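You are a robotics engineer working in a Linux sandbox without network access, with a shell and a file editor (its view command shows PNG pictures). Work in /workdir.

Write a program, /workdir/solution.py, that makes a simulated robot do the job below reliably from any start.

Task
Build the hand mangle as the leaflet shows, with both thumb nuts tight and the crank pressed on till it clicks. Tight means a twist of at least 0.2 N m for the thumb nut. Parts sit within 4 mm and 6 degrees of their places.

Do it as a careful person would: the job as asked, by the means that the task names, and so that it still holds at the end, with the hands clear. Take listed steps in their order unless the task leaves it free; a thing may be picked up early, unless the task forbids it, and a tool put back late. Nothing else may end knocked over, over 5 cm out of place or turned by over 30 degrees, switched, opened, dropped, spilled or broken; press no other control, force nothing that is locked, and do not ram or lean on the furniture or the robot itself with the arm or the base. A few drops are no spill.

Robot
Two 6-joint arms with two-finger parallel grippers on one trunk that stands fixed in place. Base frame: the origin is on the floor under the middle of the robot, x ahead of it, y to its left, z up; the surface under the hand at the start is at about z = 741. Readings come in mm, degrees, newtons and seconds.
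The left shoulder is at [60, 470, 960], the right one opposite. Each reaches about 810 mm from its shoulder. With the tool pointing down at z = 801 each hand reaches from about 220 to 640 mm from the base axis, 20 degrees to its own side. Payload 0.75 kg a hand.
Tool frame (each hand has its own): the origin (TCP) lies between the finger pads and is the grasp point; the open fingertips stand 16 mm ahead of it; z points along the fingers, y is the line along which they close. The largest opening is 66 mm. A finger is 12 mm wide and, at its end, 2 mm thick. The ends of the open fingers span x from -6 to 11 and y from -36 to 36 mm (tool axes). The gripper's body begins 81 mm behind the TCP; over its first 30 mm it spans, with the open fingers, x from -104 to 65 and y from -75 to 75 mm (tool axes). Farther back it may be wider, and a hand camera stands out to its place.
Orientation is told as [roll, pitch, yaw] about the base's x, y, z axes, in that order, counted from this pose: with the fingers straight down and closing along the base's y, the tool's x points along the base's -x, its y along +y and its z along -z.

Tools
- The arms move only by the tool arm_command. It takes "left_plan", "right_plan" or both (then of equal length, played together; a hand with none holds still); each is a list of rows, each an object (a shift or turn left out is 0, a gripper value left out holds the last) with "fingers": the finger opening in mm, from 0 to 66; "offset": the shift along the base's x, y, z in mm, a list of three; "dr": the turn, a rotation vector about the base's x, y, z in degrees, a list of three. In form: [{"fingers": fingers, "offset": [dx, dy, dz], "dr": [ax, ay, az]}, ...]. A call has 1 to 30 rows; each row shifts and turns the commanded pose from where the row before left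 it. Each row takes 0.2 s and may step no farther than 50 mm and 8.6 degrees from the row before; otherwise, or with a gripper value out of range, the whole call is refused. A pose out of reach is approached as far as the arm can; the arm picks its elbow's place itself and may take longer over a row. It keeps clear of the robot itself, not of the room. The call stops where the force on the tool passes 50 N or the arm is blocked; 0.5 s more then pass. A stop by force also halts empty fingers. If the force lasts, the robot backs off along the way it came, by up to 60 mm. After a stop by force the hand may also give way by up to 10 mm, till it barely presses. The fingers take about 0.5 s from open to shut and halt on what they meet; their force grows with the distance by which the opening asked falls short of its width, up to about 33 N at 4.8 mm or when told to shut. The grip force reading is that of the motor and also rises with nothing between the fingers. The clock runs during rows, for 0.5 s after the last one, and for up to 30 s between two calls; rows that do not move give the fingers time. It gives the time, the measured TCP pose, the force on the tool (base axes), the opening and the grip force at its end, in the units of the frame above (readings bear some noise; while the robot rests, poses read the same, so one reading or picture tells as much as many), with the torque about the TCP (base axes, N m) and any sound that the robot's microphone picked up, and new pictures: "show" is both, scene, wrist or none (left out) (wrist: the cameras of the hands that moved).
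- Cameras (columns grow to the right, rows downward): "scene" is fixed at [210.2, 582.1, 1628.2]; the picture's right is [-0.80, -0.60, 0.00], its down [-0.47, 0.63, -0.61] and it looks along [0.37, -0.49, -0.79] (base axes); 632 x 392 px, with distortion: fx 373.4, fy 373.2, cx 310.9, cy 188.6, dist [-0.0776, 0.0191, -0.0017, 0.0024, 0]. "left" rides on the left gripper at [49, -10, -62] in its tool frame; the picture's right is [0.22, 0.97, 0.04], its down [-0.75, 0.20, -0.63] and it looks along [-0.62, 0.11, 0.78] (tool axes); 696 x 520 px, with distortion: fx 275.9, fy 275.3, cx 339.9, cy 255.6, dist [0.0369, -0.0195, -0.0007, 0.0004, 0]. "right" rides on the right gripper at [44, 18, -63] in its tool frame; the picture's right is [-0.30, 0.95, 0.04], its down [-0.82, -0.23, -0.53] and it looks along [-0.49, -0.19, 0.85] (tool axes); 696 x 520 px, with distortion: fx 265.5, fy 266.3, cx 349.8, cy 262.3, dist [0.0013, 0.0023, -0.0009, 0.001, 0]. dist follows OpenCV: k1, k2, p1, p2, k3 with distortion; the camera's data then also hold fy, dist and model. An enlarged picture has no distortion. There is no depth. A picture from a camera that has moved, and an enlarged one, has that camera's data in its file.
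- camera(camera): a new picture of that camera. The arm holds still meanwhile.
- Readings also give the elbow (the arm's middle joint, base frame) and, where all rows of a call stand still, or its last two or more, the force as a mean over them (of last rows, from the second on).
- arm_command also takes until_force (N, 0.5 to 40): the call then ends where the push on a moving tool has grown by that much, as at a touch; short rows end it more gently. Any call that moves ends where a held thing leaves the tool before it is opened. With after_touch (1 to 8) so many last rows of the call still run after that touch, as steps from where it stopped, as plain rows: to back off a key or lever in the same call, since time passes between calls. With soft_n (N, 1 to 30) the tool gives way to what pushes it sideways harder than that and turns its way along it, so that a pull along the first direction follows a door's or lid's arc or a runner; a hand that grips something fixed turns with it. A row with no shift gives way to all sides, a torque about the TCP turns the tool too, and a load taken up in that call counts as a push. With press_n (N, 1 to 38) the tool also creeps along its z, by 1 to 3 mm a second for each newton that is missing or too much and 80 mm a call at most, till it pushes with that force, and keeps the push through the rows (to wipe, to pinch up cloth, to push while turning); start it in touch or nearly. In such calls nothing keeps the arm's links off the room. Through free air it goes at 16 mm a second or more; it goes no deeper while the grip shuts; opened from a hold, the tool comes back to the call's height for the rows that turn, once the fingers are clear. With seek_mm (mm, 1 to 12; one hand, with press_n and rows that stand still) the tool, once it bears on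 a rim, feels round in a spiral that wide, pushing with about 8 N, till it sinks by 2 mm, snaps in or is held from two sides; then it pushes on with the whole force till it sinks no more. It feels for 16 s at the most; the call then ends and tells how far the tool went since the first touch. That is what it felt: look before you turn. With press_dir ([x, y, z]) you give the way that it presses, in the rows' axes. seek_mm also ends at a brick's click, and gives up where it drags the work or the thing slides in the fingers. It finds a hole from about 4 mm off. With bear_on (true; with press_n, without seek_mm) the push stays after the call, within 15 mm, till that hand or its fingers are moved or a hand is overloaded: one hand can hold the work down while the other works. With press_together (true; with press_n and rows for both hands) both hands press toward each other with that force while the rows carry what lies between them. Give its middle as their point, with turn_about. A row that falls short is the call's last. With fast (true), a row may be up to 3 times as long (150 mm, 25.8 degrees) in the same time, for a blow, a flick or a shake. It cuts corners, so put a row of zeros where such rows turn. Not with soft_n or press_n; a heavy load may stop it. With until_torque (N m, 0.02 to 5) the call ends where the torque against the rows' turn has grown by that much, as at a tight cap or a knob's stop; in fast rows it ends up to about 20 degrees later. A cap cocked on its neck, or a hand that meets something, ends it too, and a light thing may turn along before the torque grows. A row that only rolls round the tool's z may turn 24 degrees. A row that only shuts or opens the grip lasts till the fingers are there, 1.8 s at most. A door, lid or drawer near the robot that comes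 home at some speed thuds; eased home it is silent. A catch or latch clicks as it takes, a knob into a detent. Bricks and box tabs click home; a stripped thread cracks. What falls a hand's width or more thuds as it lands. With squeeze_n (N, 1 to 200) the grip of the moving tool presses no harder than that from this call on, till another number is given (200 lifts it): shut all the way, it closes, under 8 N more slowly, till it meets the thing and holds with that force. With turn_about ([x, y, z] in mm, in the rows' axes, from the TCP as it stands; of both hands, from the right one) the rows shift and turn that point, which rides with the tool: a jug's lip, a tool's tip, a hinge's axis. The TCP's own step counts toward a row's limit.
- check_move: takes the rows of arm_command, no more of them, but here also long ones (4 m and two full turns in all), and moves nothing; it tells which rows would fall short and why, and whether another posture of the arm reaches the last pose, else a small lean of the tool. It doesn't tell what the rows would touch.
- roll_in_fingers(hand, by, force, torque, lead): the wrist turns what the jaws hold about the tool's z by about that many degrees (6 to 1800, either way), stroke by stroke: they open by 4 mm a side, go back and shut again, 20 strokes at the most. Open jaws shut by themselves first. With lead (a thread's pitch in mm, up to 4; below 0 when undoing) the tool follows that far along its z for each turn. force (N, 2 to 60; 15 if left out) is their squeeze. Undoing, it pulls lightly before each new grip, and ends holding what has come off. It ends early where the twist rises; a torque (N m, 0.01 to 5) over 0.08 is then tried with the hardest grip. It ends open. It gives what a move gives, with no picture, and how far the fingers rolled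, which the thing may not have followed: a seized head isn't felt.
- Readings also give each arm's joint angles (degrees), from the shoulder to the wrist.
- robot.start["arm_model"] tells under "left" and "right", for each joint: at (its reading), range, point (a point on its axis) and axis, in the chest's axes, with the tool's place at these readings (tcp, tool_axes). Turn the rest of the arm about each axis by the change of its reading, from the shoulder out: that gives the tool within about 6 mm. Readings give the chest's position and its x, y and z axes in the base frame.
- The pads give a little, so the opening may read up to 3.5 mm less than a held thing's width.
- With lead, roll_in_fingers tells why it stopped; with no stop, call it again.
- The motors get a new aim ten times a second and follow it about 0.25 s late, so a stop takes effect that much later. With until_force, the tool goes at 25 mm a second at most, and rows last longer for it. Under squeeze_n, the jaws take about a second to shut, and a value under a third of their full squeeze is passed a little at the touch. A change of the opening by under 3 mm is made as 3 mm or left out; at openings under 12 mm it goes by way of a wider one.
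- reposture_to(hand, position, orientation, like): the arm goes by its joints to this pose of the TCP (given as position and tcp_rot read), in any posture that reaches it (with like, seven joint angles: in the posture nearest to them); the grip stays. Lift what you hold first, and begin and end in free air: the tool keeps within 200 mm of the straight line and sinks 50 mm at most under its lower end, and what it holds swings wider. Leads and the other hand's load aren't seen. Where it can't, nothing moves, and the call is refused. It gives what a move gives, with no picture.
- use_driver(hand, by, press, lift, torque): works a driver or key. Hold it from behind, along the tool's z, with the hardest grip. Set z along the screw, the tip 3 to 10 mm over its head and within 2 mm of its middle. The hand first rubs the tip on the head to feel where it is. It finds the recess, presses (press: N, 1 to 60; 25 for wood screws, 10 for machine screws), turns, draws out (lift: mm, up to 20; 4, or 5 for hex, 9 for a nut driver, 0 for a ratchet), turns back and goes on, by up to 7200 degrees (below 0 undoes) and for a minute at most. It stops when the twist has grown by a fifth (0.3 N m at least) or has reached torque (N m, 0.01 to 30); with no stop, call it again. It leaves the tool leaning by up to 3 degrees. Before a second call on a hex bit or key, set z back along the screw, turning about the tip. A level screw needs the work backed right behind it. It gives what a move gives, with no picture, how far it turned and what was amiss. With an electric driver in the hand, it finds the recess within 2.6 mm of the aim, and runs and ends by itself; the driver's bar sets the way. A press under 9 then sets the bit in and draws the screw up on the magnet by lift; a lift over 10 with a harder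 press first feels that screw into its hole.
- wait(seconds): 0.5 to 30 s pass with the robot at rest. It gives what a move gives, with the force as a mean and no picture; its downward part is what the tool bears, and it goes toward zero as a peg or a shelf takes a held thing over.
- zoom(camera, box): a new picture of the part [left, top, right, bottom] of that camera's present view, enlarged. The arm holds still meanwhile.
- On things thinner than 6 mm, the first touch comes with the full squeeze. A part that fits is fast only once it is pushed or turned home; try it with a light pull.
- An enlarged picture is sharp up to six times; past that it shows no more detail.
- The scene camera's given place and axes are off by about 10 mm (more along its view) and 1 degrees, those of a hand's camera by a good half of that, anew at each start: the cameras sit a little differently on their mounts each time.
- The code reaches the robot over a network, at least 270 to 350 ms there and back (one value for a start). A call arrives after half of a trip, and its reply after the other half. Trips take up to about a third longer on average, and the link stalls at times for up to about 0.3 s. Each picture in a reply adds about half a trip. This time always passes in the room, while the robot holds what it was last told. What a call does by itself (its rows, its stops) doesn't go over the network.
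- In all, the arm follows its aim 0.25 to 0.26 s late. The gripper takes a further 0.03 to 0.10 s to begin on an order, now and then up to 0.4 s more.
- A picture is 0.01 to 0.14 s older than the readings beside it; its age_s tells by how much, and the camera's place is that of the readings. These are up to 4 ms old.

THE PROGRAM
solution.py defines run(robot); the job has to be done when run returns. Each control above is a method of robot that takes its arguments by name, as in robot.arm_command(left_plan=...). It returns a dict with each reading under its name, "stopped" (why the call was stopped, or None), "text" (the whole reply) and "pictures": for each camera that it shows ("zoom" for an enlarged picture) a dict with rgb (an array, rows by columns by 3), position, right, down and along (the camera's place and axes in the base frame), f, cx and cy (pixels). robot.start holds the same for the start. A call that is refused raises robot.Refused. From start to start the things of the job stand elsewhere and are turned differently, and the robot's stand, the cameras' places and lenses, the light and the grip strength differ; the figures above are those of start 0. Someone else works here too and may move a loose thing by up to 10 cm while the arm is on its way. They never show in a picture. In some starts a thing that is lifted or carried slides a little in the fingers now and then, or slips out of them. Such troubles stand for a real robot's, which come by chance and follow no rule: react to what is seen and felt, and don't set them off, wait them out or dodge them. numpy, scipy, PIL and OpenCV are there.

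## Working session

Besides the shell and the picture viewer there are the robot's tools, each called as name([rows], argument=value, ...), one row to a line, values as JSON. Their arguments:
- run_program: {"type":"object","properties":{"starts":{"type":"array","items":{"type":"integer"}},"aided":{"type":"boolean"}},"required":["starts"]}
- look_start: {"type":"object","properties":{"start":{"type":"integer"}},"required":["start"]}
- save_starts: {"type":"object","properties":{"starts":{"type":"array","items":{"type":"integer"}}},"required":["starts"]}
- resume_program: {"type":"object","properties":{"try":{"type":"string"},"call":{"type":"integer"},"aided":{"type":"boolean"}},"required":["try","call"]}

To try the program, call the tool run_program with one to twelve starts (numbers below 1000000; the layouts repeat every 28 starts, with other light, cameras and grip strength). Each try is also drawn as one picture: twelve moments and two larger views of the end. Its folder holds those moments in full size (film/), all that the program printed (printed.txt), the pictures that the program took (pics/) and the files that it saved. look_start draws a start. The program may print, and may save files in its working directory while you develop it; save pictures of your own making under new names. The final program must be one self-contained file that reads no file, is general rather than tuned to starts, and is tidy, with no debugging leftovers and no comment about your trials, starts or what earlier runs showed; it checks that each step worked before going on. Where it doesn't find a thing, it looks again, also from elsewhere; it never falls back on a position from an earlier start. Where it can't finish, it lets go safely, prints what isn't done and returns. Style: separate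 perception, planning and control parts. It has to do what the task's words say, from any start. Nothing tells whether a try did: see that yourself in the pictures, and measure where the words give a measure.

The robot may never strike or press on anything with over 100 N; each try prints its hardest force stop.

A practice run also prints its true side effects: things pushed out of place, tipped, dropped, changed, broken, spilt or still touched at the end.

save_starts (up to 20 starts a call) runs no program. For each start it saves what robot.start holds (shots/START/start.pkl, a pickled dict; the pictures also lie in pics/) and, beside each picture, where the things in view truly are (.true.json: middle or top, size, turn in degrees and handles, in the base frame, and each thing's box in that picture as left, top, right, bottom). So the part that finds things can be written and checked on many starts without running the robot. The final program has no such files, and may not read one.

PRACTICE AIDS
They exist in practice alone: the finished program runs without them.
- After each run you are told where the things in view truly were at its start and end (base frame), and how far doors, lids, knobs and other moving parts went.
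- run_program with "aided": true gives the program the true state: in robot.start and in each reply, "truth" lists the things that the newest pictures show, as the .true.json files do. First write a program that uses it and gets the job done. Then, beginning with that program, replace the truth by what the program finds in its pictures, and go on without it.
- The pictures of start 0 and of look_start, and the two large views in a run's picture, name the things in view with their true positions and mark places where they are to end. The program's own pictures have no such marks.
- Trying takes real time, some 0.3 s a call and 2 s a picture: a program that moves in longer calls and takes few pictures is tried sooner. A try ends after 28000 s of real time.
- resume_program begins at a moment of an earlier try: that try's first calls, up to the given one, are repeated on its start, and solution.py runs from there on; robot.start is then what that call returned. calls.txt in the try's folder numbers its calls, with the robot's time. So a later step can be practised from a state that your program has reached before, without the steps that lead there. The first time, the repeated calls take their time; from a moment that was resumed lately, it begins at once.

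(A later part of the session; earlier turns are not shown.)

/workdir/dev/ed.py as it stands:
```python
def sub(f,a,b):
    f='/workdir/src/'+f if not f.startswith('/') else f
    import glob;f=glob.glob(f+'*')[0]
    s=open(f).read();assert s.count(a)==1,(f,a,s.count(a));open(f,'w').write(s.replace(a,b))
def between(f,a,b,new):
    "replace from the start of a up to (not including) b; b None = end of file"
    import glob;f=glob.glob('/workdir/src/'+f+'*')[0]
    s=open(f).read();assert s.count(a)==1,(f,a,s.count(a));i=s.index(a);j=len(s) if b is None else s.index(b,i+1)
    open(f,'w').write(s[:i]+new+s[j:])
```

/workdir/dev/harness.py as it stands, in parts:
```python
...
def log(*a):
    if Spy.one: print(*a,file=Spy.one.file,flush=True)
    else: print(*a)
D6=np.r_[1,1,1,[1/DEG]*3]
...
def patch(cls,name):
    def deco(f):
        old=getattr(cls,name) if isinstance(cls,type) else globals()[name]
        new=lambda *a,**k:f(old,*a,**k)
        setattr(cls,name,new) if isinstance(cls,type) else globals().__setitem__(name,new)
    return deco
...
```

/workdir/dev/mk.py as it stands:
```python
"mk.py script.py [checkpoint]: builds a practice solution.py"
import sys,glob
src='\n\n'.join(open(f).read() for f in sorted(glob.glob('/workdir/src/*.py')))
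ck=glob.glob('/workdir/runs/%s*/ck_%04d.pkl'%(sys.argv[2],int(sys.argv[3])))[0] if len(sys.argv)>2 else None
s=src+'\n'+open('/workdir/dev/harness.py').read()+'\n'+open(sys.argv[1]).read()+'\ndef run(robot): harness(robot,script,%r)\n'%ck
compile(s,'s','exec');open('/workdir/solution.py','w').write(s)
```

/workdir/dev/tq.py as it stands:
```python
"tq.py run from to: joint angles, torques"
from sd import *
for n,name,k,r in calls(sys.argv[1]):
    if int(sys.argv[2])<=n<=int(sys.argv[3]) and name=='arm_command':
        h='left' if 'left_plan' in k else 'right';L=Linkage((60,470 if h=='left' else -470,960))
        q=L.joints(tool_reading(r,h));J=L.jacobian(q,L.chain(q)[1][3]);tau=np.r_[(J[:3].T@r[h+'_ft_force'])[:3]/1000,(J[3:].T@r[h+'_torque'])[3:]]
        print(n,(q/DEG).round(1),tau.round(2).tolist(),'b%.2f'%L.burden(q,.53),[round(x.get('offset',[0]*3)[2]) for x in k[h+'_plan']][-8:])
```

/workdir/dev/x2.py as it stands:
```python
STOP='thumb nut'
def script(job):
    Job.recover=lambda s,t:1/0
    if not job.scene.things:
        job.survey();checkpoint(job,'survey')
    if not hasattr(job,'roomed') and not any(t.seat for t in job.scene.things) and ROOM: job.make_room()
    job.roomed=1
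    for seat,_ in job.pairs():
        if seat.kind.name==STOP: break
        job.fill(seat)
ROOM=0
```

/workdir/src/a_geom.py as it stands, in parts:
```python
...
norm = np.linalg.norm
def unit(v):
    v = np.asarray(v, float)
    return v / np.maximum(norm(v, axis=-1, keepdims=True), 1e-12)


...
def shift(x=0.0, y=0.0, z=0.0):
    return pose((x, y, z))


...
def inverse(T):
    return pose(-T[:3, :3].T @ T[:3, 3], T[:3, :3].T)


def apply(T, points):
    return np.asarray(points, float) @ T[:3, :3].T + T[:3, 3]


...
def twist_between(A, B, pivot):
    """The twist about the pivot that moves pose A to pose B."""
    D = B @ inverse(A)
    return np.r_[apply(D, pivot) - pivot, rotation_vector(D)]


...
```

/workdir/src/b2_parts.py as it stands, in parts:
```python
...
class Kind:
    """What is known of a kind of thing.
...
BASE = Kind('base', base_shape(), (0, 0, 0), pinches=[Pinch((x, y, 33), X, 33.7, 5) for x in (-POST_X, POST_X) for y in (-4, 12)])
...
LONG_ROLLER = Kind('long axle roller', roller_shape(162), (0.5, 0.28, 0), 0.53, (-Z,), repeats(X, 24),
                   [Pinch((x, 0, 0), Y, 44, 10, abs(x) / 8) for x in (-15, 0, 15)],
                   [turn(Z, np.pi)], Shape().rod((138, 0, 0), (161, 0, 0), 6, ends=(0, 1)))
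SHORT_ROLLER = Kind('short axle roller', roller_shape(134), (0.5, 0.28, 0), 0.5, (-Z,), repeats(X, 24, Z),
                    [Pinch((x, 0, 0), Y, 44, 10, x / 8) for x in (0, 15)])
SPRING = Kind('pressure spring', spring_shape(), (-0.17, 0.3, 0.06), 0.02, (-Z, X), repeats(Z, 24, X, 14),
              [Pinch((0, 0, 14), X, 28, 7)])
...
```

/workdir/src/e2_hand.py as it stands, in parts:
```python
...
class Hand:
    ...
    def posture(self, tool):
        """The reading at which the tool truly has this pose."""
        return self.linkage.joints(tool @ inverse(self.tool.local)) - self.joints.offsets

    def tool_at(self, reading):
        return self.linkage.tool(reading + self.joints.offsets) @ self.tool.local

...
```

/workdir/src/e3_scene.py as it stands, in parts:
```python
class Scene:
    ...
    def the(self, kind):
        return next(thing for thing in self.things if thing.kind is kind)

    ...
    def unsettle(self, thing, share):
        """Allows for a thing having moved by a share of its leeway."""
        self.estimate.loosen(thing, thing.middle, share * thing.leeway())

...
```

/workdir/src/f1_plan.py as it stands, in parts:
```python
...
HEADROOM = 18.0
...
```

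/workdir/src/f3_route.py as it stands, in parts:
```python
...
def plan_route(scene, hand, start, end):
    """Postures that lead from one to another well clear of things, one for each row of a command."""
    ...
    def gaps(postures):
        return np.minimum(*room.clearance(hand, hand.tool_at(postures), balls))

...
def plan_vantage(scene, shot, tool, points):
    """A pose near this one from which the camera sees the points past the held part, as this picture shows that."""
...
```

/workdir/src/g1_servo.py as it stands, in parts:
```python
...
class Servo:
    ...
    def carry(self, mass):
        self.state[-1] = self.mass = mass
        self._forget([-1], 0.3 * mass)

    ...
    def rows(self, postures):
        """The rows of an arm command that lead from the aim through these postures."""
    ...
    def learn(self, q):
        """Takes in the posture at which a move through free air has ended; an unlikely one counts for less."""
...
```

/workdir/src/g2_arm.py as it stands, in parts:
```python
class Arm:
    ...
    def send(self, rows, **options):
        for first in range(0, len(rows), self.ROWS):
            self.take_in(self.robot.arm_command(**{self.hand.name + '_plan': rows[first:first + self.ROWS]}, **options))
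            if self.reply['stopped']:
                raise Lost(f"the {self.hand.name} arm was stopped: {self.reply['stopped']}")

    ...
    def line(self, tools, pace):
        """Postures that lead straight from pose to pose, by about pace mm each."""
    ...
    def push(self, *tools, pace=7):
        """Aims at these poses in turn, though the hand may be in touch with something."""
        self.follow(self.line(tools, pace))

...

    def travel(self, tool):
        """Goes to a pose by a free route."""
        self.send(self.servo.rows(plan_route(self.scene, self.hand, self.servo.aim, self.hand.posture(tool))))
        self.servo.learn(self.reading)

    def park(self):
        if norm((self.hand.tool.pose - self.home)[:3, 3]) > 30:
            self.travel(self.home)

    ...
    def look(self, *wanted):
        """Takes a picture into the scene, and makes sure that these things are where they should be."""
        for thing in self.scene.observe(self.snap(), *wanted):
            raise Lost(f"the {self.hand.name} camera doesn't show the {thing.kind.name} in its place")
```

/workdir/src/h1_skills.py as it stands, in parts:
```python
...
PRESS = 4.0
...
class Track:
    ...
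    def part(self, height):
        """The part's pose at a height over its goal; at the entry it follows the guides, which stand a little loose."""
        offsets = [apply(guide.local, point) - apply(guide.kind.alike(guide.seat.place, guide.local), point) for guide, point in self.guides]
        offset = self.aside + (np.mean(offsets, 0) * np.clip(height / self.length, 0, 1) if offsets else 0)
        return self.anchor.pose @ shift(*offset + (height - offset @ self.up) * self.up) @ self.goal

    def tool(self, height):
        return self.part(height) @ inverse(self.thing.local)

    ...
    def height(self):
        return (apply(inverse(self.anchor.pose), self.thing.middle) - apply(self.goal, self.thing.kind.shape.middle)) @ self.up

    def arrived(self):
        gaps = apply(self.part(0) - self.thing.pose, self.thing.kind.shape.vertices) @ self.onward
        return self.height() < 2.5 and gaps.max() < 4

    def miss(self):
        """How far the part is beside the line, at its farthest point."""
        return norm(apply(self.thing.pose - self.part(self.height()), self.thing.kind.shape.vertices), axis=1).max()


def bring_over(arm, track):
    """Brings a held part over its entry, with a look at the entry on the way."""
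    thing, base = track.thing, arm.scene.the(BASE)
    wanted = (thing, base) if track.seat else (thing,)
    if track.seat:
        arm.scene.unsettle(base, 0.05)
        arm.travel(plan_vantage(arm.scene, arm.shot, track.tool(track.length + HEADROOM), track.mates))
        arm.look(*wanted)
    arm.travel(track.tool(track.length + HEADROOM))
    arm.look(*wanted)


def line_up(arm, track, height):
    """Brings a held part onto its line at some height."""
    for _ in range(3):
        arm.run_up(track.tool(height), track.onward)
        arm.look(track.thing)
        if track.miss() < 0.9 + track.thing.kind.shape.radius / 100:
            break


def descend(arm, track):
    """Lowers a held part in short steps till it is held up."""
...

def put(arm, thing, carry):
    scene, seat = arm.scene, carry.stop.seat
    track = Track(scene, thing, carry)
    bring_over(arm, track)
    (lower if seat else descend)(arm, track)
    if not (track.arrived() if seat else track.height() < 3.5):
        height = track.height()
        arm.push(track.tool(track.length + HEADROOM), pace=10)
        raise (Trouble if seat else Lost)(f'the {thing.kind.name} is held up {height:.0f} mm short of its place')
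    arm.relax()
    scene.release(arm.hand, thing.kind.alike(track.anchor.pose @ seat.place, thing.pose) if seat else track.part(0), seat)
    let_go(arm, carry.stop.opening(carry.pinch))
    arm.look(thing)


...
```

```bash
cd /workdir/dev && cat ed.py lg.sh && python - <<'E'
from ed import *
sub('h1','''def put(arm, thing, carry):''','''def bed_in(arm, track):
    """Lays a roller on its bearings, and slides it till it lies in their grooves with its collars between them."""
    descend(arm, track)
    arm.servo.carry(0)
    arm.push(track.tool(-PRESS / 2))
    arm.look(track.thing)
    for overshoot in (3, 6, 9, 12):
        arm.push(shift(*overshoot * unit(track.offset())) @ track.tool(-PRESS / 2), pace=3)
        arm.look(track.thing)
        if track.arrived() and norm(track.offset()) < 2.7:
            break


def put(arm, thing, carry):''')
sub('h1','''    def miss(self):''','''    def offset(self):
        """The shift that would bring the part's middle onto the line."""
        return apply(self.part(self.height()), self.thing.kind.shape.middle) - self.thing.middle

    def miss(self):''')
sub('h1','''    (lower if seat else descend)(arm, track)''','''    (descend if not seat else bed_in if thing.kind in ROLLERS else lower)(arm, track)''')
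sub('b2','''SPRING = Kind(''','''ROLLERS = (LONG_ROLLER, SHORT_ROLLER)
SPRING = Kind(''')
E
cat >> harness.py <<'E'
@patch(Track,'arrived')
def _(old,tr):
    r=old(tr);A=inverse(tr.anchor.pose);T=A@tr.thing.pose
    log('      arrived',r,'h %.1f'%tr.height(),twist_between(A@tr.part(0),T,apply(T,tr.thing.kind.shape.middle))*D6);return r
E
python mk.py x2.py 022 297
```

```text
def sub(f,a,b):
    f='/workdir/src/'+f if not f.startswith('/') else f
    import glob;f=glob.glob(f+'*')[0]
    s=open(f).read();assert s.count(a)==1,(f,a,s.count(a));open(f,'w').write(s.replace(a,b))
def between(f,a,b,new):
    "replace from the start of a up to (not including) b; b None = end of file"
    import glob;f=glob.glob('/workdir/src/'+f+'*')[0]
    s=open(f).read();assert s.count(a)==1,(f,a,s.count(a));i=s.index(a);j=len(s) if b is None else s.index(b,i+1)
    open(f,'w').write(s[:i]+new+s[j:])
# lg.sh run [from] [to]: compact log
f=$(ls -d /workdir/runs/$1* | tail -1)/log.txt
python - $f ${2:-0} ${3:-99999} <<'P'
import sys,re
n=None;s=open(sys.argv[1]).read().replace('\n      off',' off')
for l in s.split('\n'):
    m=re.match(r'\s*(?:#|CK )(\d+)',l)
    if m: n=int(m[1])
    if n is None or int(sys.argv[2])<=n<=int(sys.argv[3]): print(re.sub(r'(\d)\.(?=[ \]])',r'\1',re.sub(r'\[ ','[',re.sub(r' +',' ',l))).replace(' ]',']').replace('-0 ','0 ').replace('-0]','0]'))
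P
```

resume_program(try="022_start2", call=297, aided=true)

```text
start 2: the program ran to its end; ended at 774 s after 122 calls; force stops 1, the hardest at 50 N; side effects: mangle idler is still touched; picture: runs/029_start2/film.png
truly, at the start (base frame, mm): mangle base middle [539.0, -49.0, 789.0], turned -99.0 degrees; drip pan middle [596.0, 171.0, 757.0], turned 175.0 degrees; feed shelf middle [367.0, 31.0, 748.0], turned 154.0 degrees; top bar middle [512.0, 233.0, 754.0], turned 176.0 degrees; long axle roller middle [529.0, 393.0, 769.0], turned 85.0 degrees; short axle roller middle [521.0, 318.0, 769.0], turned 85.0 degrees; square post middle [552.0, -264.0, 844.0], turned 88.0 degrees; beech bearing middle [681.0, -395.0, 757.0], turned -162.0 degrees; red bearing middle [463.0, -319.0, 769.0], turned 58.0 degrees; black bearing middle [469.0, -234.0, 758.0], turned 104.0 degrees; pressure spring middle [360.0, -325.0, 761.0], turned 144.0 degrees; thick washer middle [366.0, -383.0, 757.0], turned -93.0 degrees; square post middle [548.0, -315.0, 844.0], turned 79.0 degrees; beech bearing middle [418.0, -577.0, 757.0], turned 28.0 degrees; red bearing middle [328.0, -127.0, 763.0], turned 148.0 degrees; black bearing middle [398.0, -110.0, 752.0], turned -167.0 degrees
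truly, at the end (base frame, mm): mangle base middle [463.0, -23.0, 789.0], turned -86.0 degrees; drip pan middle [468.0, -23.0, 763.0], turned 94.0 degrees; feed shelf middle [498.0, 495.0, 748.0], turned 179.0 degrees; top bar middle [513.0, 233.0, 754.0], turned 176.0 degrees; long axle roller middle [471.0, -37.0, 818.0], turned -176.0 degrees; short axle roller middle [385.0, -20.0, 843.0], turned 0.0 degrees; square post middle [489.0, 96.0, 850.0], turned -176.0 degrees; beech bearing middle [476.0, 95.0, 802.0], turned -87.0 degrees; red bearing middle [491.0, -138.0, 841.0], turned -86.0 degrees; black bearing middle [469.0, -234.0, 758.0], turned 104.0 degrees; pressure spring middle [360.0, -325.0, 761.0], turned 144.0 degrees; thick washer middle [366.0, -383.0, 757.0], turned -93.0 degrees; square post middle [504.0, -137.0, 850.0], turned 4.0 degrees; beech bearing middle [490.0, -138.0, 802.0], turned -86.0 degrees; red bearing middle [476.0, 95.0, 841.0], turned -86.0 degrees; black bearing middle [368.0, 498.0, 752.0], turned 0.0 degrees
Lost('the left arm was stopped: stopped in row 4 (left hand): the force on the tool passed its limit at 50 N (the readings are from after the stop); the commanded pose is now the measured one') [('harness', 2592), ('script', 2609), ('fill', 2482), ('carry', 2435), ('put', 2324), ('bring_over', 2271), ('travel', 2126), ('send', 2076)] raise Lost(f"the {self.hand.name} arm was stopped: {self.reply['stopped']}")
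calls 419 time 774.1 cpu 18 MB 152
```

```bash
cd /workdir/dev && bash lg.sh 029 305 345; echo ...; bash lg.sh 029 385 420
```

```text
 #305 L1 z772 F7 w42.6 
 #306 L5 z811 F-11 off 3.6,-0.8,5.7 r0.8
 #307 long* 84/360 d0.9,0.1 e(1,6,-5) | short 97/122 | shelf 85/359
PUT long left pinch (0, 0, 0) skew [0 0] lean 7/17 from [548.5 397.3 801.6] to [470.2 -17.1 816.6] seat t572
 #308 L20 z881 F-6 
 #309 long* 82/358 e(2,5,-2)
 #310 L6 z851 F-4 
 #311 base 83/238 d2.0,0.1 | long* 79/360 e(3,4,-1) | post 86/69 | pan 87/195 | beech 68/29
 #312 L2 z833 F-3 off 0.5,2.8,-7.9 r1.1
 #313 L4 z824 F9 off 1.7,-0.5,6.1
 #314 L2 z824 F10 off 1.5,-0.5,4.2 r0.7
 #315 base 83/192 | long* 80/367 d0.4,1.7 e(3,5,-2) | post 85/70 | pan 87/209 | beech 72/89
 #316 L2 z825 F0 off 1.9,-0.4,4.3 r0.7
 #317 base 81/209 | long* 79>80/371 d0.2,1.6 e(4,4,-2) | post 84/62 | pan 90/209 | beech 76/92
 arrived False h 2.3 [-0.5 0.2 2.3 0.3 1.1 -0.1]
 #318 L3 z822 F4 off 2.4,2.7,1.9
 #319 base 80/183 | long* 74>75/370 e(3,4,-1) | pan 84/209 | beech 67/115
 arrived True h 0.0 [3.2 1.5 0 -0.1 0.3 0.2]
 #320 L5 z823 F-5 off 0.1,-3.6,2.7 r1.1
 #321 base 77/202 d1.5,0.1 | long* 78/350 d0.2,1.0 e(4,3,-2) | post 82/52 d1.1,0.1 | pan 86/206 | beech 69/91 d1.1,0.1
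 arrived True h 0.6 [-2.5 -2.2 0.6 0.5 0.1 -0.5]
 #322 L7 z822 F7 off -4.1,2.6,1.7
 #323 base 78/167 d2.6,0.2 | long* 76/352 e(2,4,-2) | pan 86/205 | beech 80/101
 arrived True h 0.3 [4.4 2.2 0.2 -0.7 0.4 0.2]
 arrived True h 0.3 [4.4 2.2 0.2 -0.7 0.4 0.2]
 #324 L1 z823 F-2 
 #325 L1 z823 F-4 w49.2 
 #326 L6 z878 F-2 off -0.1,2.2,-1.5
 #327 base 83/361 | long 84/349 d1.7,0.3 e(2,6,-1) | post 92/193 | pan 87/243 | beech 82/170
 seated [1.1 1.2 0 0 0.1 0.1]
CK 327 red
 #328 L16 z1100 F3 
PICK red right pinch (0, -14, 34) skew [0 0] lean 7/7 from [322.3 -134.6 739.6] to [328 -140 742.7] table t611
 #329 R1 z1102 F2 w44.1 
 #330 R12 z860 F0 
 #331 base 65/339 d2.2,0.4 | red 88/273 d0.8,0.5 e(2,5,-1)
 #332 R3 z818 F3 off 0.9,-0.0,1.5
 #333 base 68/350 d1.0,0.3 | red 85/342 e(2,5,-2) | spring 73/96 d2.1,1.0
 #334 R5 z787 F4 off -0.0,0.9,-0.5
 #335 R1 z786 F5 w28.8 
 #336 R4 z820 F-5 off 1.4,0.8,1.0
 #337 base 77/286 | red* 79/329 e(2,5,-2) | spring 76/112
PUT red right pinch (0, -14, 34) skew [0 0] lean 7/7 from [323.6 -133.5 773.9] to [328 70 742.5] table t624
 #338 R20 z818 F1 
 #339 base 67/422 | red* 78/331 e(2,5,-2)
 #340 R6 z783 F6 off -1.8,-0.9,0.6
 #341 R1 z783 F-3 
 #342 R1 z783 F-4 w43.8 
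 #343 R6 z842 F-4 off 0.3,-0.7,-1.8
 #344 base 64/400 | red 83/297 d3.7,1.2 e(2,5,-1)
CK 344 red
 #345 R16 z1102 F2 
PICK red left pinch (0, -36, 34) skew [0 0] lean 7/7 from [325.3 69.5 740] to [491.6 101.5 815.8] seat t643
...
 #385 base 74/200 | red* 89/358 e(4,6,-1)
 #386 R6 z997 F2 offR -0.1,0.3,0.1
 #387 base 74/207 | red* 89/358 e(3,6,-1)
 miss 0.4 h 4.4 -0.2,0.1,0.0
 #388 R2 z985 F2 off -1.4,-0.9,-1.4
 #389 R3 z968 F3 off -0.7,-0.7,-0.5
 #390 R4 z945 F4 off 0.2,-0.3,-0.4
 #391 R5 z914 F1 off -0.9,-1.7,-1.4
 #392 R5 z882 F2 off 0.4,-0.7,-1.5
 #393 R4 z866 F15 off 1.2,0.1,8.4 r0.8
 #394 base 80/198 d1.4,0.1 | red* 78>79/286 e(3,5,-0) | post 88/217 d1.0,0.1 | long 88/258 | pan 56/24 | beech 69/60
 arrived False h 5.1 [0 0 5.1 1 0.8 -0.4]
 #395 R7 z872 F2 offR -1.2,0.3,-1.3
 #396 base 85/183 d0.9,0.0 | red* 79>80/274 e(4,6,-1) | post 88/225 d0.7,0.4 | long 91/257 | pan 62/34 | beech 61/39
 miss 1.5 h -122.1 -0.7,0.5,0.0 r0.9
 #397 R5 z873 F2 offR -0.9,-0.4,-0.1
 #398 base 80/193 | red* 77>82/288 e(3,5,-2) | post 88/229 | long 91/248 | pan 65/32
 miss 1.0 h -120.4 -0.6,-0.2,0.1
 #399 R2 z863 F6 off 0.4,0.4,1.2
 #400 R1 z863 F10 off 0.6,0.7,5.6
 #401 base 84/199 | red* 82/269 e(3,6,-1) | post 90/212 | long 88/272 | beech 83/26
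 arrived True h 1.1 [-0.7 0.2 1.1 0.5 -0.1 0]
 arrived True h 1.1 [-0.7 0.2 1.1 0.5 -0.1 0]
 #402 R1 z862 F-4 
 #403 R1 z864 F-4 w35.1 
 #404 R6 z915 F-2 off 1.0,-0.9,-0.5
 #405 base 75/364 d0.8,0.1 | red 79/265 d1.4,2.5 e(2,6,-1) | post 84/230 | long 86/290 | beech 66/51
 seated [-0.9 -1.2 0.4 -2.2 1 0]
CK 405 short
 #406 R24 z1101 F3 
PICK short left pinch (0, 0, 0) skew [0 0] lean 23/36 from [522.6 324.9 763.7] to [471.8 -16.9 860.3] seat t744
 #407 L1 z1100 F3 w58.2 
 #408 L24 z837 F2 
 #409 base 84/170 | short 86/355 e(2,7,-5) | bar 91/327 d0.9,0.1
 #410 L3 z799 F1 off -0.1,-1.4,0.3
 #411 short 82/430 e(2,7,-5) | bar 93/359
 #412 L5 z772 F3 off 0.7,0.7,0.4
 #413 L1 z772 F4 w43.2 
 #414 L5 z811 F-11 off 4.6,0.1,6.1
 #415 base 68/83 | short* 85/361 d1.2,0.3 e(4,7,-4) | bar 93/341
PUT short left pinch (0, 0, 0) skew [0 0] lean 23/36 from [529.6 325.1 805] to [472.1 -16.6 860.2] seat t760
 #416 L30 z1062 F-7 
 #417 L9 z895 F-4 
 #418 base 77>76/81 | short* 82/364 e(4,5,-1) | red 82/123 d0.6,0.8
 #419 L9 z847 F-4 {'stopped': 'stopped in row 4 (left hand): the force on the tool passed its limit at 50 N (the readings are from after the stop); the commanded pose is now the measured one'} 
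CK 419 end
```

View /workdir/runs/029_start2/film.png

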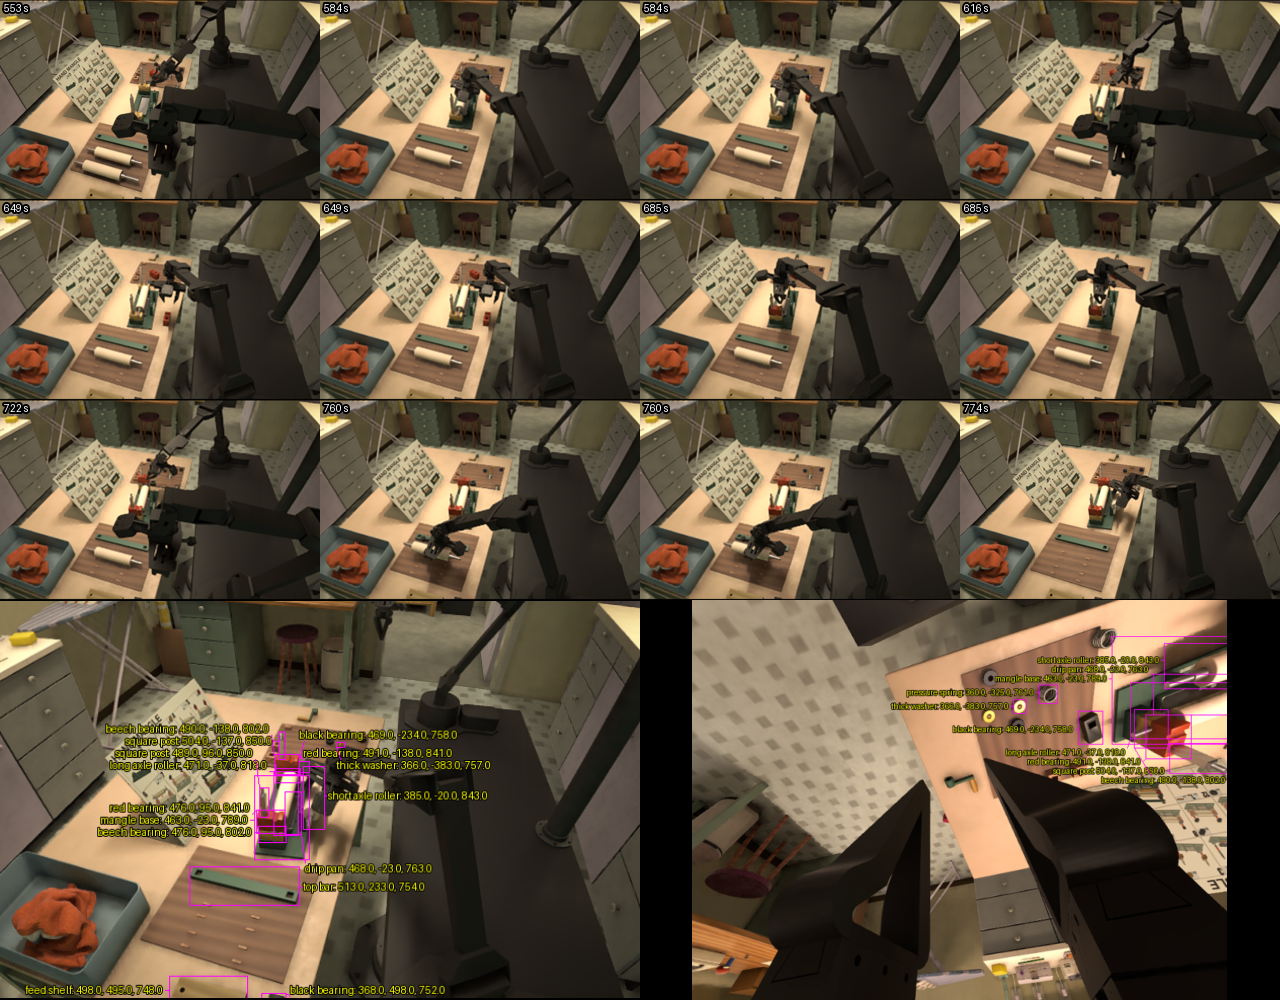

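```bash
cd /workdir/dev && python tq.py 029 414 419; cat ../src/f3_route.py ../src/b1_robot.py; cat hl.py sd.py
```

```text
414 [-17.9  26.8 106.4   6.9  25.  154.7] [-0.25, 4.57, 2.37, 0.0, -0.15, 0.01] b0.76 [24, 9, 9, 9, 9]
416 [-48.6  15.   82.7  13.9  34.9 -83.4] [0.07, 0.76, 2.51, 0.02, -0.12, 0.05] b0.83 [-1, -2, -4, -6, -7, -9, -11, -12]
417 [ -58.6   37.4   73.    16.7   36.9 -161.7] [0.42, 1.2, 2.36, -0.07, -0.18, -0.03] b0.97 [-15, -17, -18, -19, -20, -21, -22, -23]
419 [ -58.8   36.2   82.2   16.4   37.2 -161.7] [0.07, 1.32, 2.19, 0.02, 0.0, 0.03] b0.91 [21, 24, 25, -15, -15, -22, -23, -16]
# =============================================================================
# Planning: routes through free air
# =============================================================================

def stride(linkage, postures):
    """The length of each step between postures, in mm, with turns counted at the rate that the arm allows."""
    tools = linkage.tool(np.asarray(postures))
    cosine = ((tools[1:, :3, :3] * tools[:-1, :3, :3]).sum((1, 2)) - 1) / 2
    return np.maximum(norm(np.diff(tools[:, :3, 3], axis=0), axis=1), np.arccos(np.clip(cosine, -1, 1)) * 50 / (8.6 * DEG))


def joint_line(a, b, hump=0.0):
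    """Postures from a to b, with the shoulder raised by the hump half way."""
    shares = np.linspace(0, 1, int((np.abs(b - a) @ (600, 500, 400, 250, 250, 200) + 600 * hump) / 35) + 2)[:, None]
    return a + shares * (b - a) - hump * np.sin(np.pi * shares) * np.eye(6)[1]


def plan_route(scene, hand, start, end):
    """Postures that lead from one to another well clear of things, one for each row of a command."""
    others = [solid.placed(other.tool.pose) for other in scene.hands.values() if other is not hand
              for solid in other.gripper.solids(other.opening)]
    unseen = [] if scene.things else [Solid(corners((200, -800, 0), (1000, 800, scene.level + 220)))]
    room, balls = Room(scene, hand.held, extra=others + unseen), hand.bulk()
    mass = hand.held.kind.mass if hand.held else 0

    def gaps(postures):
        return np.minimum(*room.clearance(hand, hand.tool_at(postures), balls))

    least = min(5.0, gaps(np.array([start, end])).min() - 1.5)
    stiffest = min(0.2, Linkage.slack(np.array([start, end])).min() - 0.05)

    def cost(postures):
        if Linkage.slack(postures).min() < stiffest:
            return np.inf
        risk = 1 + 40 * shortfall(gaps(postures), Room.FAR, least)
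        overload = np.maximum(hand.linkage.burden(postures[1:], mass) - 0.92, 0) if mass > 0.3 else 0
        hoisting = np.sum(overload * np.maximum(-np.diff(postures[:, 1]), 0))
        return (stride(hand.linkage, postures) + 1e-6) @ np.maximum(risk[1:], risk[:-1]) + 1e5 * hoisting

    def exits(q):
        tool = hand.tool_at(q)
        inward = unit((hand.linkage.shoulder - tool[:3, 3]) * (1, 1, 0))
        ways = [q[None]] + [joint_line(q, q - angle * DEG * np.eye(6)[1]) for angle in (10, 20, 35)]
        for way, length in itertools.product((Z, -tool[:3, 2], unit(Z + inward), inward), (50, 120, 200)):
            ways.append(hand.posture(np.array([shift(*way * step) @ tool for step in np.linspace(0, length, length // 20 + 1)])))
        return [(price, way) for price, way in zip(map(cost, ways), ways) if np.isfinite(price)]

    options = []
    for (out_cost, out), (in_cost, into), hump in itertools.product(exits(start), exits(end), np.array([0, 12, 25, 40]) * DEG):
        between = joint_line(out[-1], into[-1], hump)
        options.append((out_cost + in_cost + stride(hand.linkage, between).sum(), out_cost + in_cost, out, between, into))
    best, route = np.inf, None
    for bound, ends, out, between, into in sorted(options, key=lambda option: option[0]):
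        if bound > best - 100:
            break
        total = ends + cost(between)
        if total < best:
            best, route = total, np.r_[out, between, into[::-1]]
    if route is None:
        raise Trouble(f'the {hand.name} arm finds no free route')
    pace = np.clip(2 * gaps(route), 16, 45)
    ticks = np.r_[0, np.cumsum(stride(hand.linkage, route) / np.minimum(pace[1:], pace[:-1]))]
    rows = np.linspace(0, ticks[-1], int(ticks[-1]) + 2)[1:]
    return np.transpose([np.interp(rows, ticks, angles) for angles in route.T])


def plan_vantage(scene, shot, tool, points):
    """A pose near this one from which the camera sees the points past the held part, as this picture shows that."""
    hand = shot.hand
    steps = np.array([(far * np.cos(angle), far * np.sin(angle), up)
                      for far, angle, up in itertools.product((25, 45, 70), np.arange(12) * np.pi / 6, (0, 30))])
    tools = np.array([shift(*step) @ tool for step in steps])
    then = hand.tool_at(shot.reading)
    held = hand.held.kind.shape.placed(then @ hand.held.local)
    seen = [shot.shows(apply(then @ inverse(T), points), held).mean() for T in tools]
    gaps = np.minimum(*Room(scene, hand.held).clearance(hand, tools, hand.bulk()))
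    costs = norm(steps, axis=1) / 300 - seen + shortfall(gaps, 15, 7) + shortfall(Linkage.slack(hand.posture(tools)), 1, 0.3)
    return tools[costs.argmin()] if np.isfinite(costs.min()) else tool
# =============================================================================
# Model of the robot
# =============================================================================

DOWNWARD = np.diag([-1.0, 1.0, -1.0])
WIDEST = 66.0
FINGERTIP = 16.0
PAD_MIDDLE = 3.0
STAND = [Solid(corners((-200, -700, 765), (183, 700, 835)))] + [Solid(corners((0, y - 65, 835), (125, y + 65, 1020))) for y in (-470, 470)]


def spins(axis, angles):
    """Rotation matrices about the axis numbered 0, 1 or 2, for an array of angles."""
    i, j = (axis + 1) % 3, (axis + 2) % 3
    R = np.zeros(np.shape(angles) + (3, 3))
    R[..., axis, axis] = 1
    R[..., i, i] = R[..., j, j] = np.cos(angles)
    R[..., j, i] = np.sin(angles)
    R[..., i, j] = -R[..., j, i]
    return R


class Linkage:
    """An arm's kinematics, with the elbow up and the wrist bent one way; all methods take arrays of postures."""

    UPPER_ARM = np.array([59.5, 0.0, 300.0])
    FOREARM = 300.0
    HAND = 199.75
    LOW = np.array([-130, -95, 21, -165, 9, -168]) * DEG
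    HIGH = np.array([130, 68, 160, 165, 121, 168]) * DEG
    SPARE = np.array([5, 4, 11, 8, 7, 7]) * DEG
    STRENGTH = 11.0

    def __init__(self, shoulder):
        self.shoulder = np.asarray(shoulder, float)

    def chain(self, q):
        """The joints' axes, a point on each axis, and the tool's pose."""
        waist = spins(2, q[..., 0])
        elbow = self.shoulder + waist @ spins(1, q[..., 1]) @ self.UPPER_ARM
        forearm = waist @ spins(1, q[..., 1] + q[..., 2]) @ spins(2, q[..., 3])
        wrist = elbow + self.FOREARM * forearm[..., 2]
        tool = np.zeros(q.shape[:-1] + (4, 4))
        tool[..., :3, :3] = forearm @ spins(1, q[..., 4]) @ spins(2, q[..., 5])
        tool[..., :3, 3] = wrist + self.HAND * tool[..., :3, 2]
        tool[..., 3, 3] = 1
        shoulder = np.broadcast_to(self.shoulder, elbow.shape)
        axes = [waist[..., 2], waist[..., 1], waist[..., 1], forearm[..., 2], forearm[..., 1], tool[..., :3, 2]]
        return np.stack(axes, -2), np.stack([shoulder, shoulder, elbow, wrist, wrist, wrist], -2), tool

    def tool(self, q):
        return self.chain(q)[2]

    def jacobian(self, q, pivot):
        axes, points, _ = self.chain(q)
        return np.c_[np.cross(axes, pivot - points), axes].T

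    def joints(self, tool):
        """The posture for a tool pose; out of reach the elbow comes out straight, which is beyond its limit."""
        wrist = tool[..., :3, 3] - self.HAND * tool[..., :3, 2] - self.shoulder
        upper, crook = norm(self.UPPER_ARM), np.arctan2(self.UPPER_ARM[0], self.UPPER_ARM[2])
        cosine = ((wrist ** 2).sum(-1) - upper ** 2 - self.FOREARM ** 2) / (2 * upper * self.FOREARM)
        bend = np.arccos(np.clip(cosine, -1, 1))
        waist = np.arctan2(wrist[..., 1], wrist[..., 0])
        lean = (np.arctan2(norm(wrist[..., :2], axis=-1), wrist[..., 2])
                - np.arctan2(self.FOREARM * np.sin(bend), upper + self.FOREARM * np.cos(bend)))
        R = spins(1, -lean - bend) @ spins(2, -waist) @ tool[..., :3, :3]
        return np.stack([waist, lean - crook, bend + crook, np.arctan2(R[..., 1, 2], R[..., 0, 2]),
                         np.arccos(np.clip(R[..., 2, 2], -1, 1)), np.arctan2(R[..., 2, 1], -R[..., 2, 0])], -1)

    def weights(self, q):
        """The torque on each joint, in N m, from the arm's own weight and from a kilogram at the tool."""
        axes, points, tool = self.chain(q)
        shoulder, elbow, wrist = (points[..., number, :] for number in (1, 2, 3))
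        masses = [(0.8, (shoulder + elbow) / 2, 2), (0.7, 0.4 * elbow + 0.6 * wrist, 3),
                  (0.7, tool[..., :3, :] @ (-10, 0, -115, 1), 6), (1.0, tool[..., :3, 3], 6)]
        *own, load = [-9.81e-3 * mass * np.cross(axes, centre[..., None, :] - points)[..., 2] * (np.arange(6) < bearers)
                      for mass, centre, bearers in masses]
        return sum(own), load

    def burden(self, q, mass):
        """Above 1 the shoulder can hold and lower a load, but not lift it."""
        own, load = self.weights(q)
        return (own + mass * load)[..., 1] / self.STRENGTH

    @classmethod
    def slack(cls, q):
        """Above 0 a posture can be taken; above 1 it leaves room for corrections."""
        return (np.minimum(q - cls.LOW, cls.HIGH - q) / cls.SPARE).min(-1)


class Gripper:
    """The hand's bulk in its tool frame: balls for clearance, solids for what it hides from a camera."""

    def __init__(self, camera):
        self.lens = camera[:3, 3]
        eye = self.lens - 9 * camera[:3, 2]
        body = [(*eye, 17), (eye[0] + 2, 0.7 * eye[1], -88, 14), (35, 0.3 * eye[1], -95, 15)]
        body += [(x, y, -93, 15) for y in np.arange(-63, 64, 18) for x in np.array([-1, 1]) * (19 - abs(y) / 4.2)]
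        body += [(x, y, -118, 22) for x in (-40, -65, -90) for y in (-8, 8)]
        body += [(0, 0, z, 34) for z in range(-125, -216, -30)]
        self.body = np.array(body, float)
        finger = []
        for depth in (1.2, 4.5, 8.5, 13, 19, 26, 35, 46, 59, 73, 87):
            low, high, inner, outer = self._section(depth)
            radius = (outer - inner) / 2
            count = int(np.ceil((high - low - 2 * radius) / max(1.3 * radius, 3.5))) + 1
            finger += [(x, inner + radius, FINGERTIP - depth, radius)
                       for x in np.linspace(low + 0.8 * radius, high - 0.8 * radius, count)]
        self.finger = np.array(finger)

    @staticmethod
    def _section(depth):
        """A finger's extent in x, and its inner and outer face, at some depth behind its tip."""
        depth = min(depth, 70)
        return -2.5 - 0.31 * depth, 9 + 0.33 * depth, 0.05 * depth, 2.2 + 0.36 * depth

    def balls(self, opening):
        """Rows of centre and radius; the fingers' come first."""
        finger = self.finger + (0, opening / 2, 0, 0)
        return np.r_[finger, finger * (1, -1, 1, 1), self.body]

    def fingers(self, opening, margin):
        solids = []
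        for side in (-1, 1):
            points = []
            for depth in (-margin, 70, 97):
                low, high, inner, outer = self._section(depth)
                points += [(x, side * (y + opening / 2), FINGERTIP - depth)
                           for x in (low - margin, high + margin) for y in (inner - margin / 2, outer + margin)]
            solids.append(Solid(points))
        return solids

    @staticmethod
    def outline(opening):
        """The edges of the fingers that the hand's camera sees against the room."""
        edge = np.array([(12.7, 12.4, -24), (7.7, 2.3, 0), (7.7, 0, 0), (-2, 0, 0), (-18.1, 4.4, -45)]) + (0, opening / 2, FINGERTIP)
        return Shape().path(edge).path(edge * (1, -1, 1))

    def solids(self, opening):
        boxes = [((-30, -77, -106), (30, 77, -80)), ((-110, -25, -138), (0, 25, -98)),
                 ((-35, -35, -230), (35, 35, -100)), (self.lens - (12, 18, 36), self.lens + (24, 18, 8))]
        return self.fingers(opening, 2.0) + [Solid(corners(*box)) for box in boxes]


def leaning(x, y, z, bearing, tilt, roll=0):
    """A tool pose with the fingers tilted from straight down toward a bearing (degrees)."""
    return shift(x, y, z) @ turn(Z, bearing * DEG) @ turn(Y, -tilt * DEG) @ pose(rotation=DOWNWARD) @ turn(Z, roll * DEG)
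from lib import *
import lib
exec(compile(open('/workdir/dev/harness.py').read(),'harness','exec'),lib.__dict__)
from lib import *
def rundir(r): return sorted(glob.glob('/workdir/runs/%s*'%r))[-1]
from hl import *
def calls(run):
    f=open(rundir(run)+'/calls.pkl','rb');out=[]
    try:
        while 1: out.append(pickle.load(f))
    except EOFError: return out
def apply_rows(T,rows):
    out=[]
    for r in rows:
        T=moved(T,np.r_[r.get('offset',[0,0,0]),np.array(r.get('dr',[0,0,0]))*DEG],T[:3,3]);out.append(T)
    return out
if __name__=='__main__':
    np.set_printoptions(precision=2,suppress=True,linewidth=200,sign=' ',floatmode='fixed')
    job=load(rundir('018')+'/ck_0159.pkl')
    for arm in job.arms.values():
        h=arm.hand.name;C=arm.servo.command;lk=arm.hand.linkage;q0=arm.reading;print(h,arm.servo.state[6:18]/DEG)
        for n,name,k,r in calls('020'):
            if h+'_plan' in k:
                C=apply_rows(C,k[h+'_plan'])[-1];T=tool_reading(r,h);q=lk.joints(T);J=lk.jacobian(q,T[:3,3]);J[:3]/=1000
                tau=J.T@np.r_[r[h+'_ft_force'],r[h+'_torque']]
                if 170<n<186 or n>221: print(n,'dq',np.clip((q-q0)/DEG,-9,9),'lag',(lk.joints(C)-q)/DEG,'tau',-tau)
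                q0=q
```

```bash
cd /workdir/dev && python - <<'E'
from ed import *
between('h1','def bed_in','def put(','''def bed_in(arm, track):
    """Lays a roller on its bearings, and slides it till it lies in their grooves with its collars between them."""
    descend(arm, track)
    arm.servo.carry(0)
    for overshoot in (0, 4, 8, 12):
        arm.push(shift(*overshoot * unit(track.offset())) @ track.tool(-PRESS), pace=3)
        arm.look(track.thing)
        if track.arrived():
            break


''')
between('h1','def bring_over','def line_up','''def bring_over(arm, track):
    """Brings a held part over its entry, with a look at the base and one at the entry on the way."""
    scene, thing, height = arm.scene, track.thing, track.length + HEADROOM
    wanted = (thing, scene.the(BASE)) if track.seat else (thing,)
    if track.seat:
        scene.unsettle(scene.the(BASE), 0.05)
        arm.travel(track.tool(height), short_by=120)
        arm.look(*wanted)
        if thing.kind not in ROLLERS:
            arm.travel(plan_vantage(scene, arm.shot, track.tool(height), track.mates))
            arm.look(*wanted)
    arm.travel(track.tool(height))
    arm.look(*wanted)


''')
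between('g2','    def travel','    def park','''    def travel(self, tool, short_by=0):
        """Goes to a pose by a free route, or till it is within some distance of it."""
        route = plan_route(self.scene, self.hand, self.servo.aim, self.hand.posture(tool))
        far = np.flatnonzero(norm((self.hand.tool_at(route) - tool)[:, :3, 3], axis=1) >= short_by)
        if len(far):
            self.send(self.servo.rows(route[:far[-1] + 1]))
            self.servo.learn(self.reading)

''')
sub('h1','return self.height() < 2.5 and gaps.max() < 4','return self.height() < 2.2 and gaps.max() < 3.7')
E
python mk.py x2.py 029 405
```

```text
(no output)
```

resume_program(try="029_start2", call=405, aided=true)

```text
start 2: the program ran to its end; ended at 1018 s after 165 calls; force stops 0; side effects: none; picture: runs/030_start2/film.png
truly, at the start (base frame, mm): mangle base middle [539.0, -49.0, 789.0], turned -99.0 degrees; drip pan middle [596.0, 171.0, 757.0], turned 175.0 degrees; feed shelf middle [367.0, 31.0, 748.0], turned 154.0 degrees; top bar middle [512.0, 233.0, 754.0], turned 176.0 degrees; long axle roller middle [529.0, 393.0, 769.0], turned 85.0 degrees; short axle roller middle [521.0, 318.0, 769.0], turned 85.0 degrees; square post middle [552.0, -264.0, 844.0], turned 88.0 degrees; beech bearing middle [681.0, -395.0, 757.0], turned -162.0 degrees; red bearing middle [463.0, -319.0, 769.0], turned 58.0 degrees; black bearing middle [469.0, -234.0, 758.0], turned 104.0 degrees; pressure spring middle [360.0, -325.0, 761.0], turned 144.0 degrees; thick washer middle [366.0, -383.0, 757.0], turned -93.0 degrees; square post middle [548.0, -315.0, 844.0], turned 79.0 degrees; beech bearing middle [418.0, -577.0, 757.0], turned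 28.0 degrees; red bearing middle [328.0, -127.0, 763.0], turned 148.0 degrees; black bearing middle [398.0, -110.0, 752.0], turned -167.0 degrees
truly, at the end (base frame, mm): mangle base middle [463.0, -23.0, 789.0], turned -86.0 degrees; drip pan middle [468.0, -23.0, 763.0], turned 94.0 degrees; feed shelf middle [498.0, 495.0, 748.0], turned 179.0 degrees; top bar middle [513.0, 233.0, 754.0], turned 176.0 degrees; long axle roller middle [471.0, -37.0, 818.0], turned -176.0 degrees; short axle roller middle [470.0, -23.0, 863.0], turned 3.0 degrees; square post middle [491.0, 96.0, 850.0], turned -176.0 degrees; beech bearing middle [476.0, 95.0, 802.0], turned -87.0 degrees; red bearing middle [490.0, -138.0, 841.0], turned -87.0 degrees; black bearing middle [491.0, -138.0, 875.0], turned -87.0 degrees; pressure spring middle [506.0, -137.0, 900.0], turned -9.0 degrees; thick washer middle [366.0, -383.0, 757.0], turned -93.0 degrees; square post middle [505.0, -137.0, 850.0], turned 3.0 degrees; beech bearing middle [490.0, -138.0, 802.0], turned -87.0 degrees; red bearing middle [476.0, 95.0, 841.0], turned -86.0 degrees; black bearing middle [477.0, 95.0, 875.0], turned -86.0 degrees
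Trouble('no hand can bring the top bar to its place') [('harness', 2596), ('script', 2613), ('fill', 2486), ('carry', 2441)] raise Trouble(f'no hand can bring the {thing.kind.name} to its place')
calls 570 time 1016.9 cpu 22 MB 157
```

```bash
cd /workdir/dev && bash lg.sh 030 | grep -E "^(PICK|PUT|CK| seated| arrived| miss)" | cut -c1-150; bash lg.sh 030 558 571
```

```text
CK 405 short
PICK short left pinch (0, 0, 0) skew [0 0] lean 23/36 from [522.6 324.9 763.7] to [471.8 -16.9 860.3] seat t744
PUT short left pinch (0, 0, 0) skew [0 0] lean 24/37 from [527.9 326 803.3] to [472.1 -16.6 860.2] seat t759
 arrived True h 0.7 [2.4 2 0.7 0.1 0.2 0]
 arrived True h 0.7 [2.4 2 0.7 0.1 0.2 0]
 seated [0.6 1.3 0.3 0 0 0]
CK 429 black
PICK black left pinch (0, -38, 16) skew [0 0] lean 13/14 from [369 516.6 738] to [492.6 101.8 859.5] seat t785
PUT black left pinch (0, -38, 16) skew [0 0] lean 13/14 from [372.1 516.3 769.8] to [492.6 101.9 859.6] seat t803
 miss 2.4 h 3.9 2.4,0.5,-0.0
 miss 2.6 h 5.3 2.4,0.8,0.0
 miss 2.1 h 3.5 1.2,1.6,-0.1
 arrived True h 1.4 [0.3 1.1 1.4 1.5 -0.3 -0.1]
 arrived True h 1.4 [0.3 1.1 1.4 1.5 -0.3 -0.1]
 seated [0.5 0.9 0.3 0 -0.4 0.1]
CK 460 black
PICK black right pinch (0, -14, 13) skew [0 0] lean 22/22 from [459.3 -232.7 745.2] to [328 -112 742.1] table t841
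PUT black right pinch (0, -14, 13) skew [0 0] lean 22/21 from [462 -230.3 778.4] to [300 -532 742] table t857
CK 477 black
PICK black right pinch (0, -38, 16) skew [0 0] lean 15/14 from [301.4 -532.6 741.5] to [507.7 -132 860.7] seat t870
PUT black right pinch (0, -38, 16) skew [0 0] lean 15/13 from [302.9 -531.8 775] to [507.7 -132 860.7] seat t884
 miss 1.9 h 0.9 -1.6,-0.4,-0.2 r1.1
 miss 1.2 h 3.8 0.2,1.2,-0.0
 arrived False h 46.4 [-2.6 0.9 46.7 2.7 2.4 0]
 miss 0.9 h -35.3 -0.4,-0.2,0.2 r0.8
 arrived True h 1.0 [-0.5 1.3 1.1 0.3 0.7 -0.7]
 arrived True h 1.0 [-0.5 1.3 1.1 0.3 0.7 -0.7]
 seated [-0.6 1.2 1 0.9 0.7 -0.6]
CK 511 spring
PICK spring right pinch (0, 0, 14) skew [0 0] lean 45/44 from [302.9 -218 744.1] to [492.8 101.2 882.4] seat t925
PUT spring right pinch (0, 0, 14) skew [0 0] lean 45/44 from [302.7 -219 778.5] to [492.9 101.1 882.4] seat t942
 miss 0.6 h 0.8 0.5,0.4,-0.0
 arrived False h 47.1 [0.4 1.3 47.1 0.6 0.5 0]
 miss 0.3 h -12.1 -0.2,-0.2,0.0
 arrived True h 1.2 [-0.4 2 1.2 0.3 0.4 0]
 arrived True h 1.2 [-0.4 2 1.2 0.3 0.4 0]
 seated [-0.5 1.6 -0.9 -0.6 -1.3 0]
CK 542 spring
PICK spring right pinch (0, 0, 14) skew [0 0] lean 11/7 from [361.5 -320.8 748.9] to [508.2 -132.2 883.5] seat t972
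PUT spring right pinch (0, 0, 14) skew [0 0] lean 12/9 from [365.9 -321.8 779.8] to [508.1 -132 883.5] seat t989
 miss 1.1 h 4.4 -0.6,0.8,-0.0
 miss 0.8 h 4.0 0.5,0.5,-0.0
 arrived True h -0.7 [-0.1 1.8 -0.7 -0.1 -0.5 0.1]
 arrived True h -0.7 [-0.1 1.8 -0.7 -0.1 -0.5 0.1]
 seated [0.4 1.6 -0.8 -0.5 0.1 0]
CK 570 bar
CK 570 end
 #558 R6 z976 F1 offR -0.5,1.1,0.1
 #559 base 78/366 | spring* 65>69/177 e(4,5,-3) | post 76/48 | short 79/210 | black 73/153
 miss 1.1 h 4.4 -0.6,0.8,-0.0
 #560 R5 z976 F2 offR 0.4,0.7,-0.0
 #561 base 78/360 | spring* 64>68/178 e(3,6,-4) | post 73/44 | short 78/210 | black 74/152
 miss 0.8 h 4.0 0.5,0.5,-0.0
 #562 R2 z965 F2 off 1.0,-1.5,0.3
 #563 R3 z951 F1 off 1.0,-1.8,0.9
 #564 R3 z930 F3 off 0.2,-1.5,0.3
 #565 R4 z907 F8 off 1.1,-0.4,3.7
 #566 base 76/236 | spring* 65>71/103 d0.5,0.9 e(4,5,-4) | post 82/183 | long 92/95 | short 77/258 | red 59/80 | beech 86/48 | black 77/135
 arrived True h -0.7 [-0.1 1.8 -0.7 -0.1 -0.5 0.1]
 arrived True h -0.7 [-0.1 1.8 -0.7 -0.1 -0.5 0.1]
 #567 R1 z907 F-4 
 #568 R1 z908 F-4 w33.0 
 #569 R6 z966 F-3 off 0.0,1.3,-0.6
 #570 base 77/338 | spring 74>77/100 d2.0,0.5 e(4,5,-3) | post 85/100 | short 83/241 | red 78/90 | black 84/155
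 seated [0.4 1.6 -0.8 -0.5 0.1 0]
CK 570 bar
CK 570 end
```

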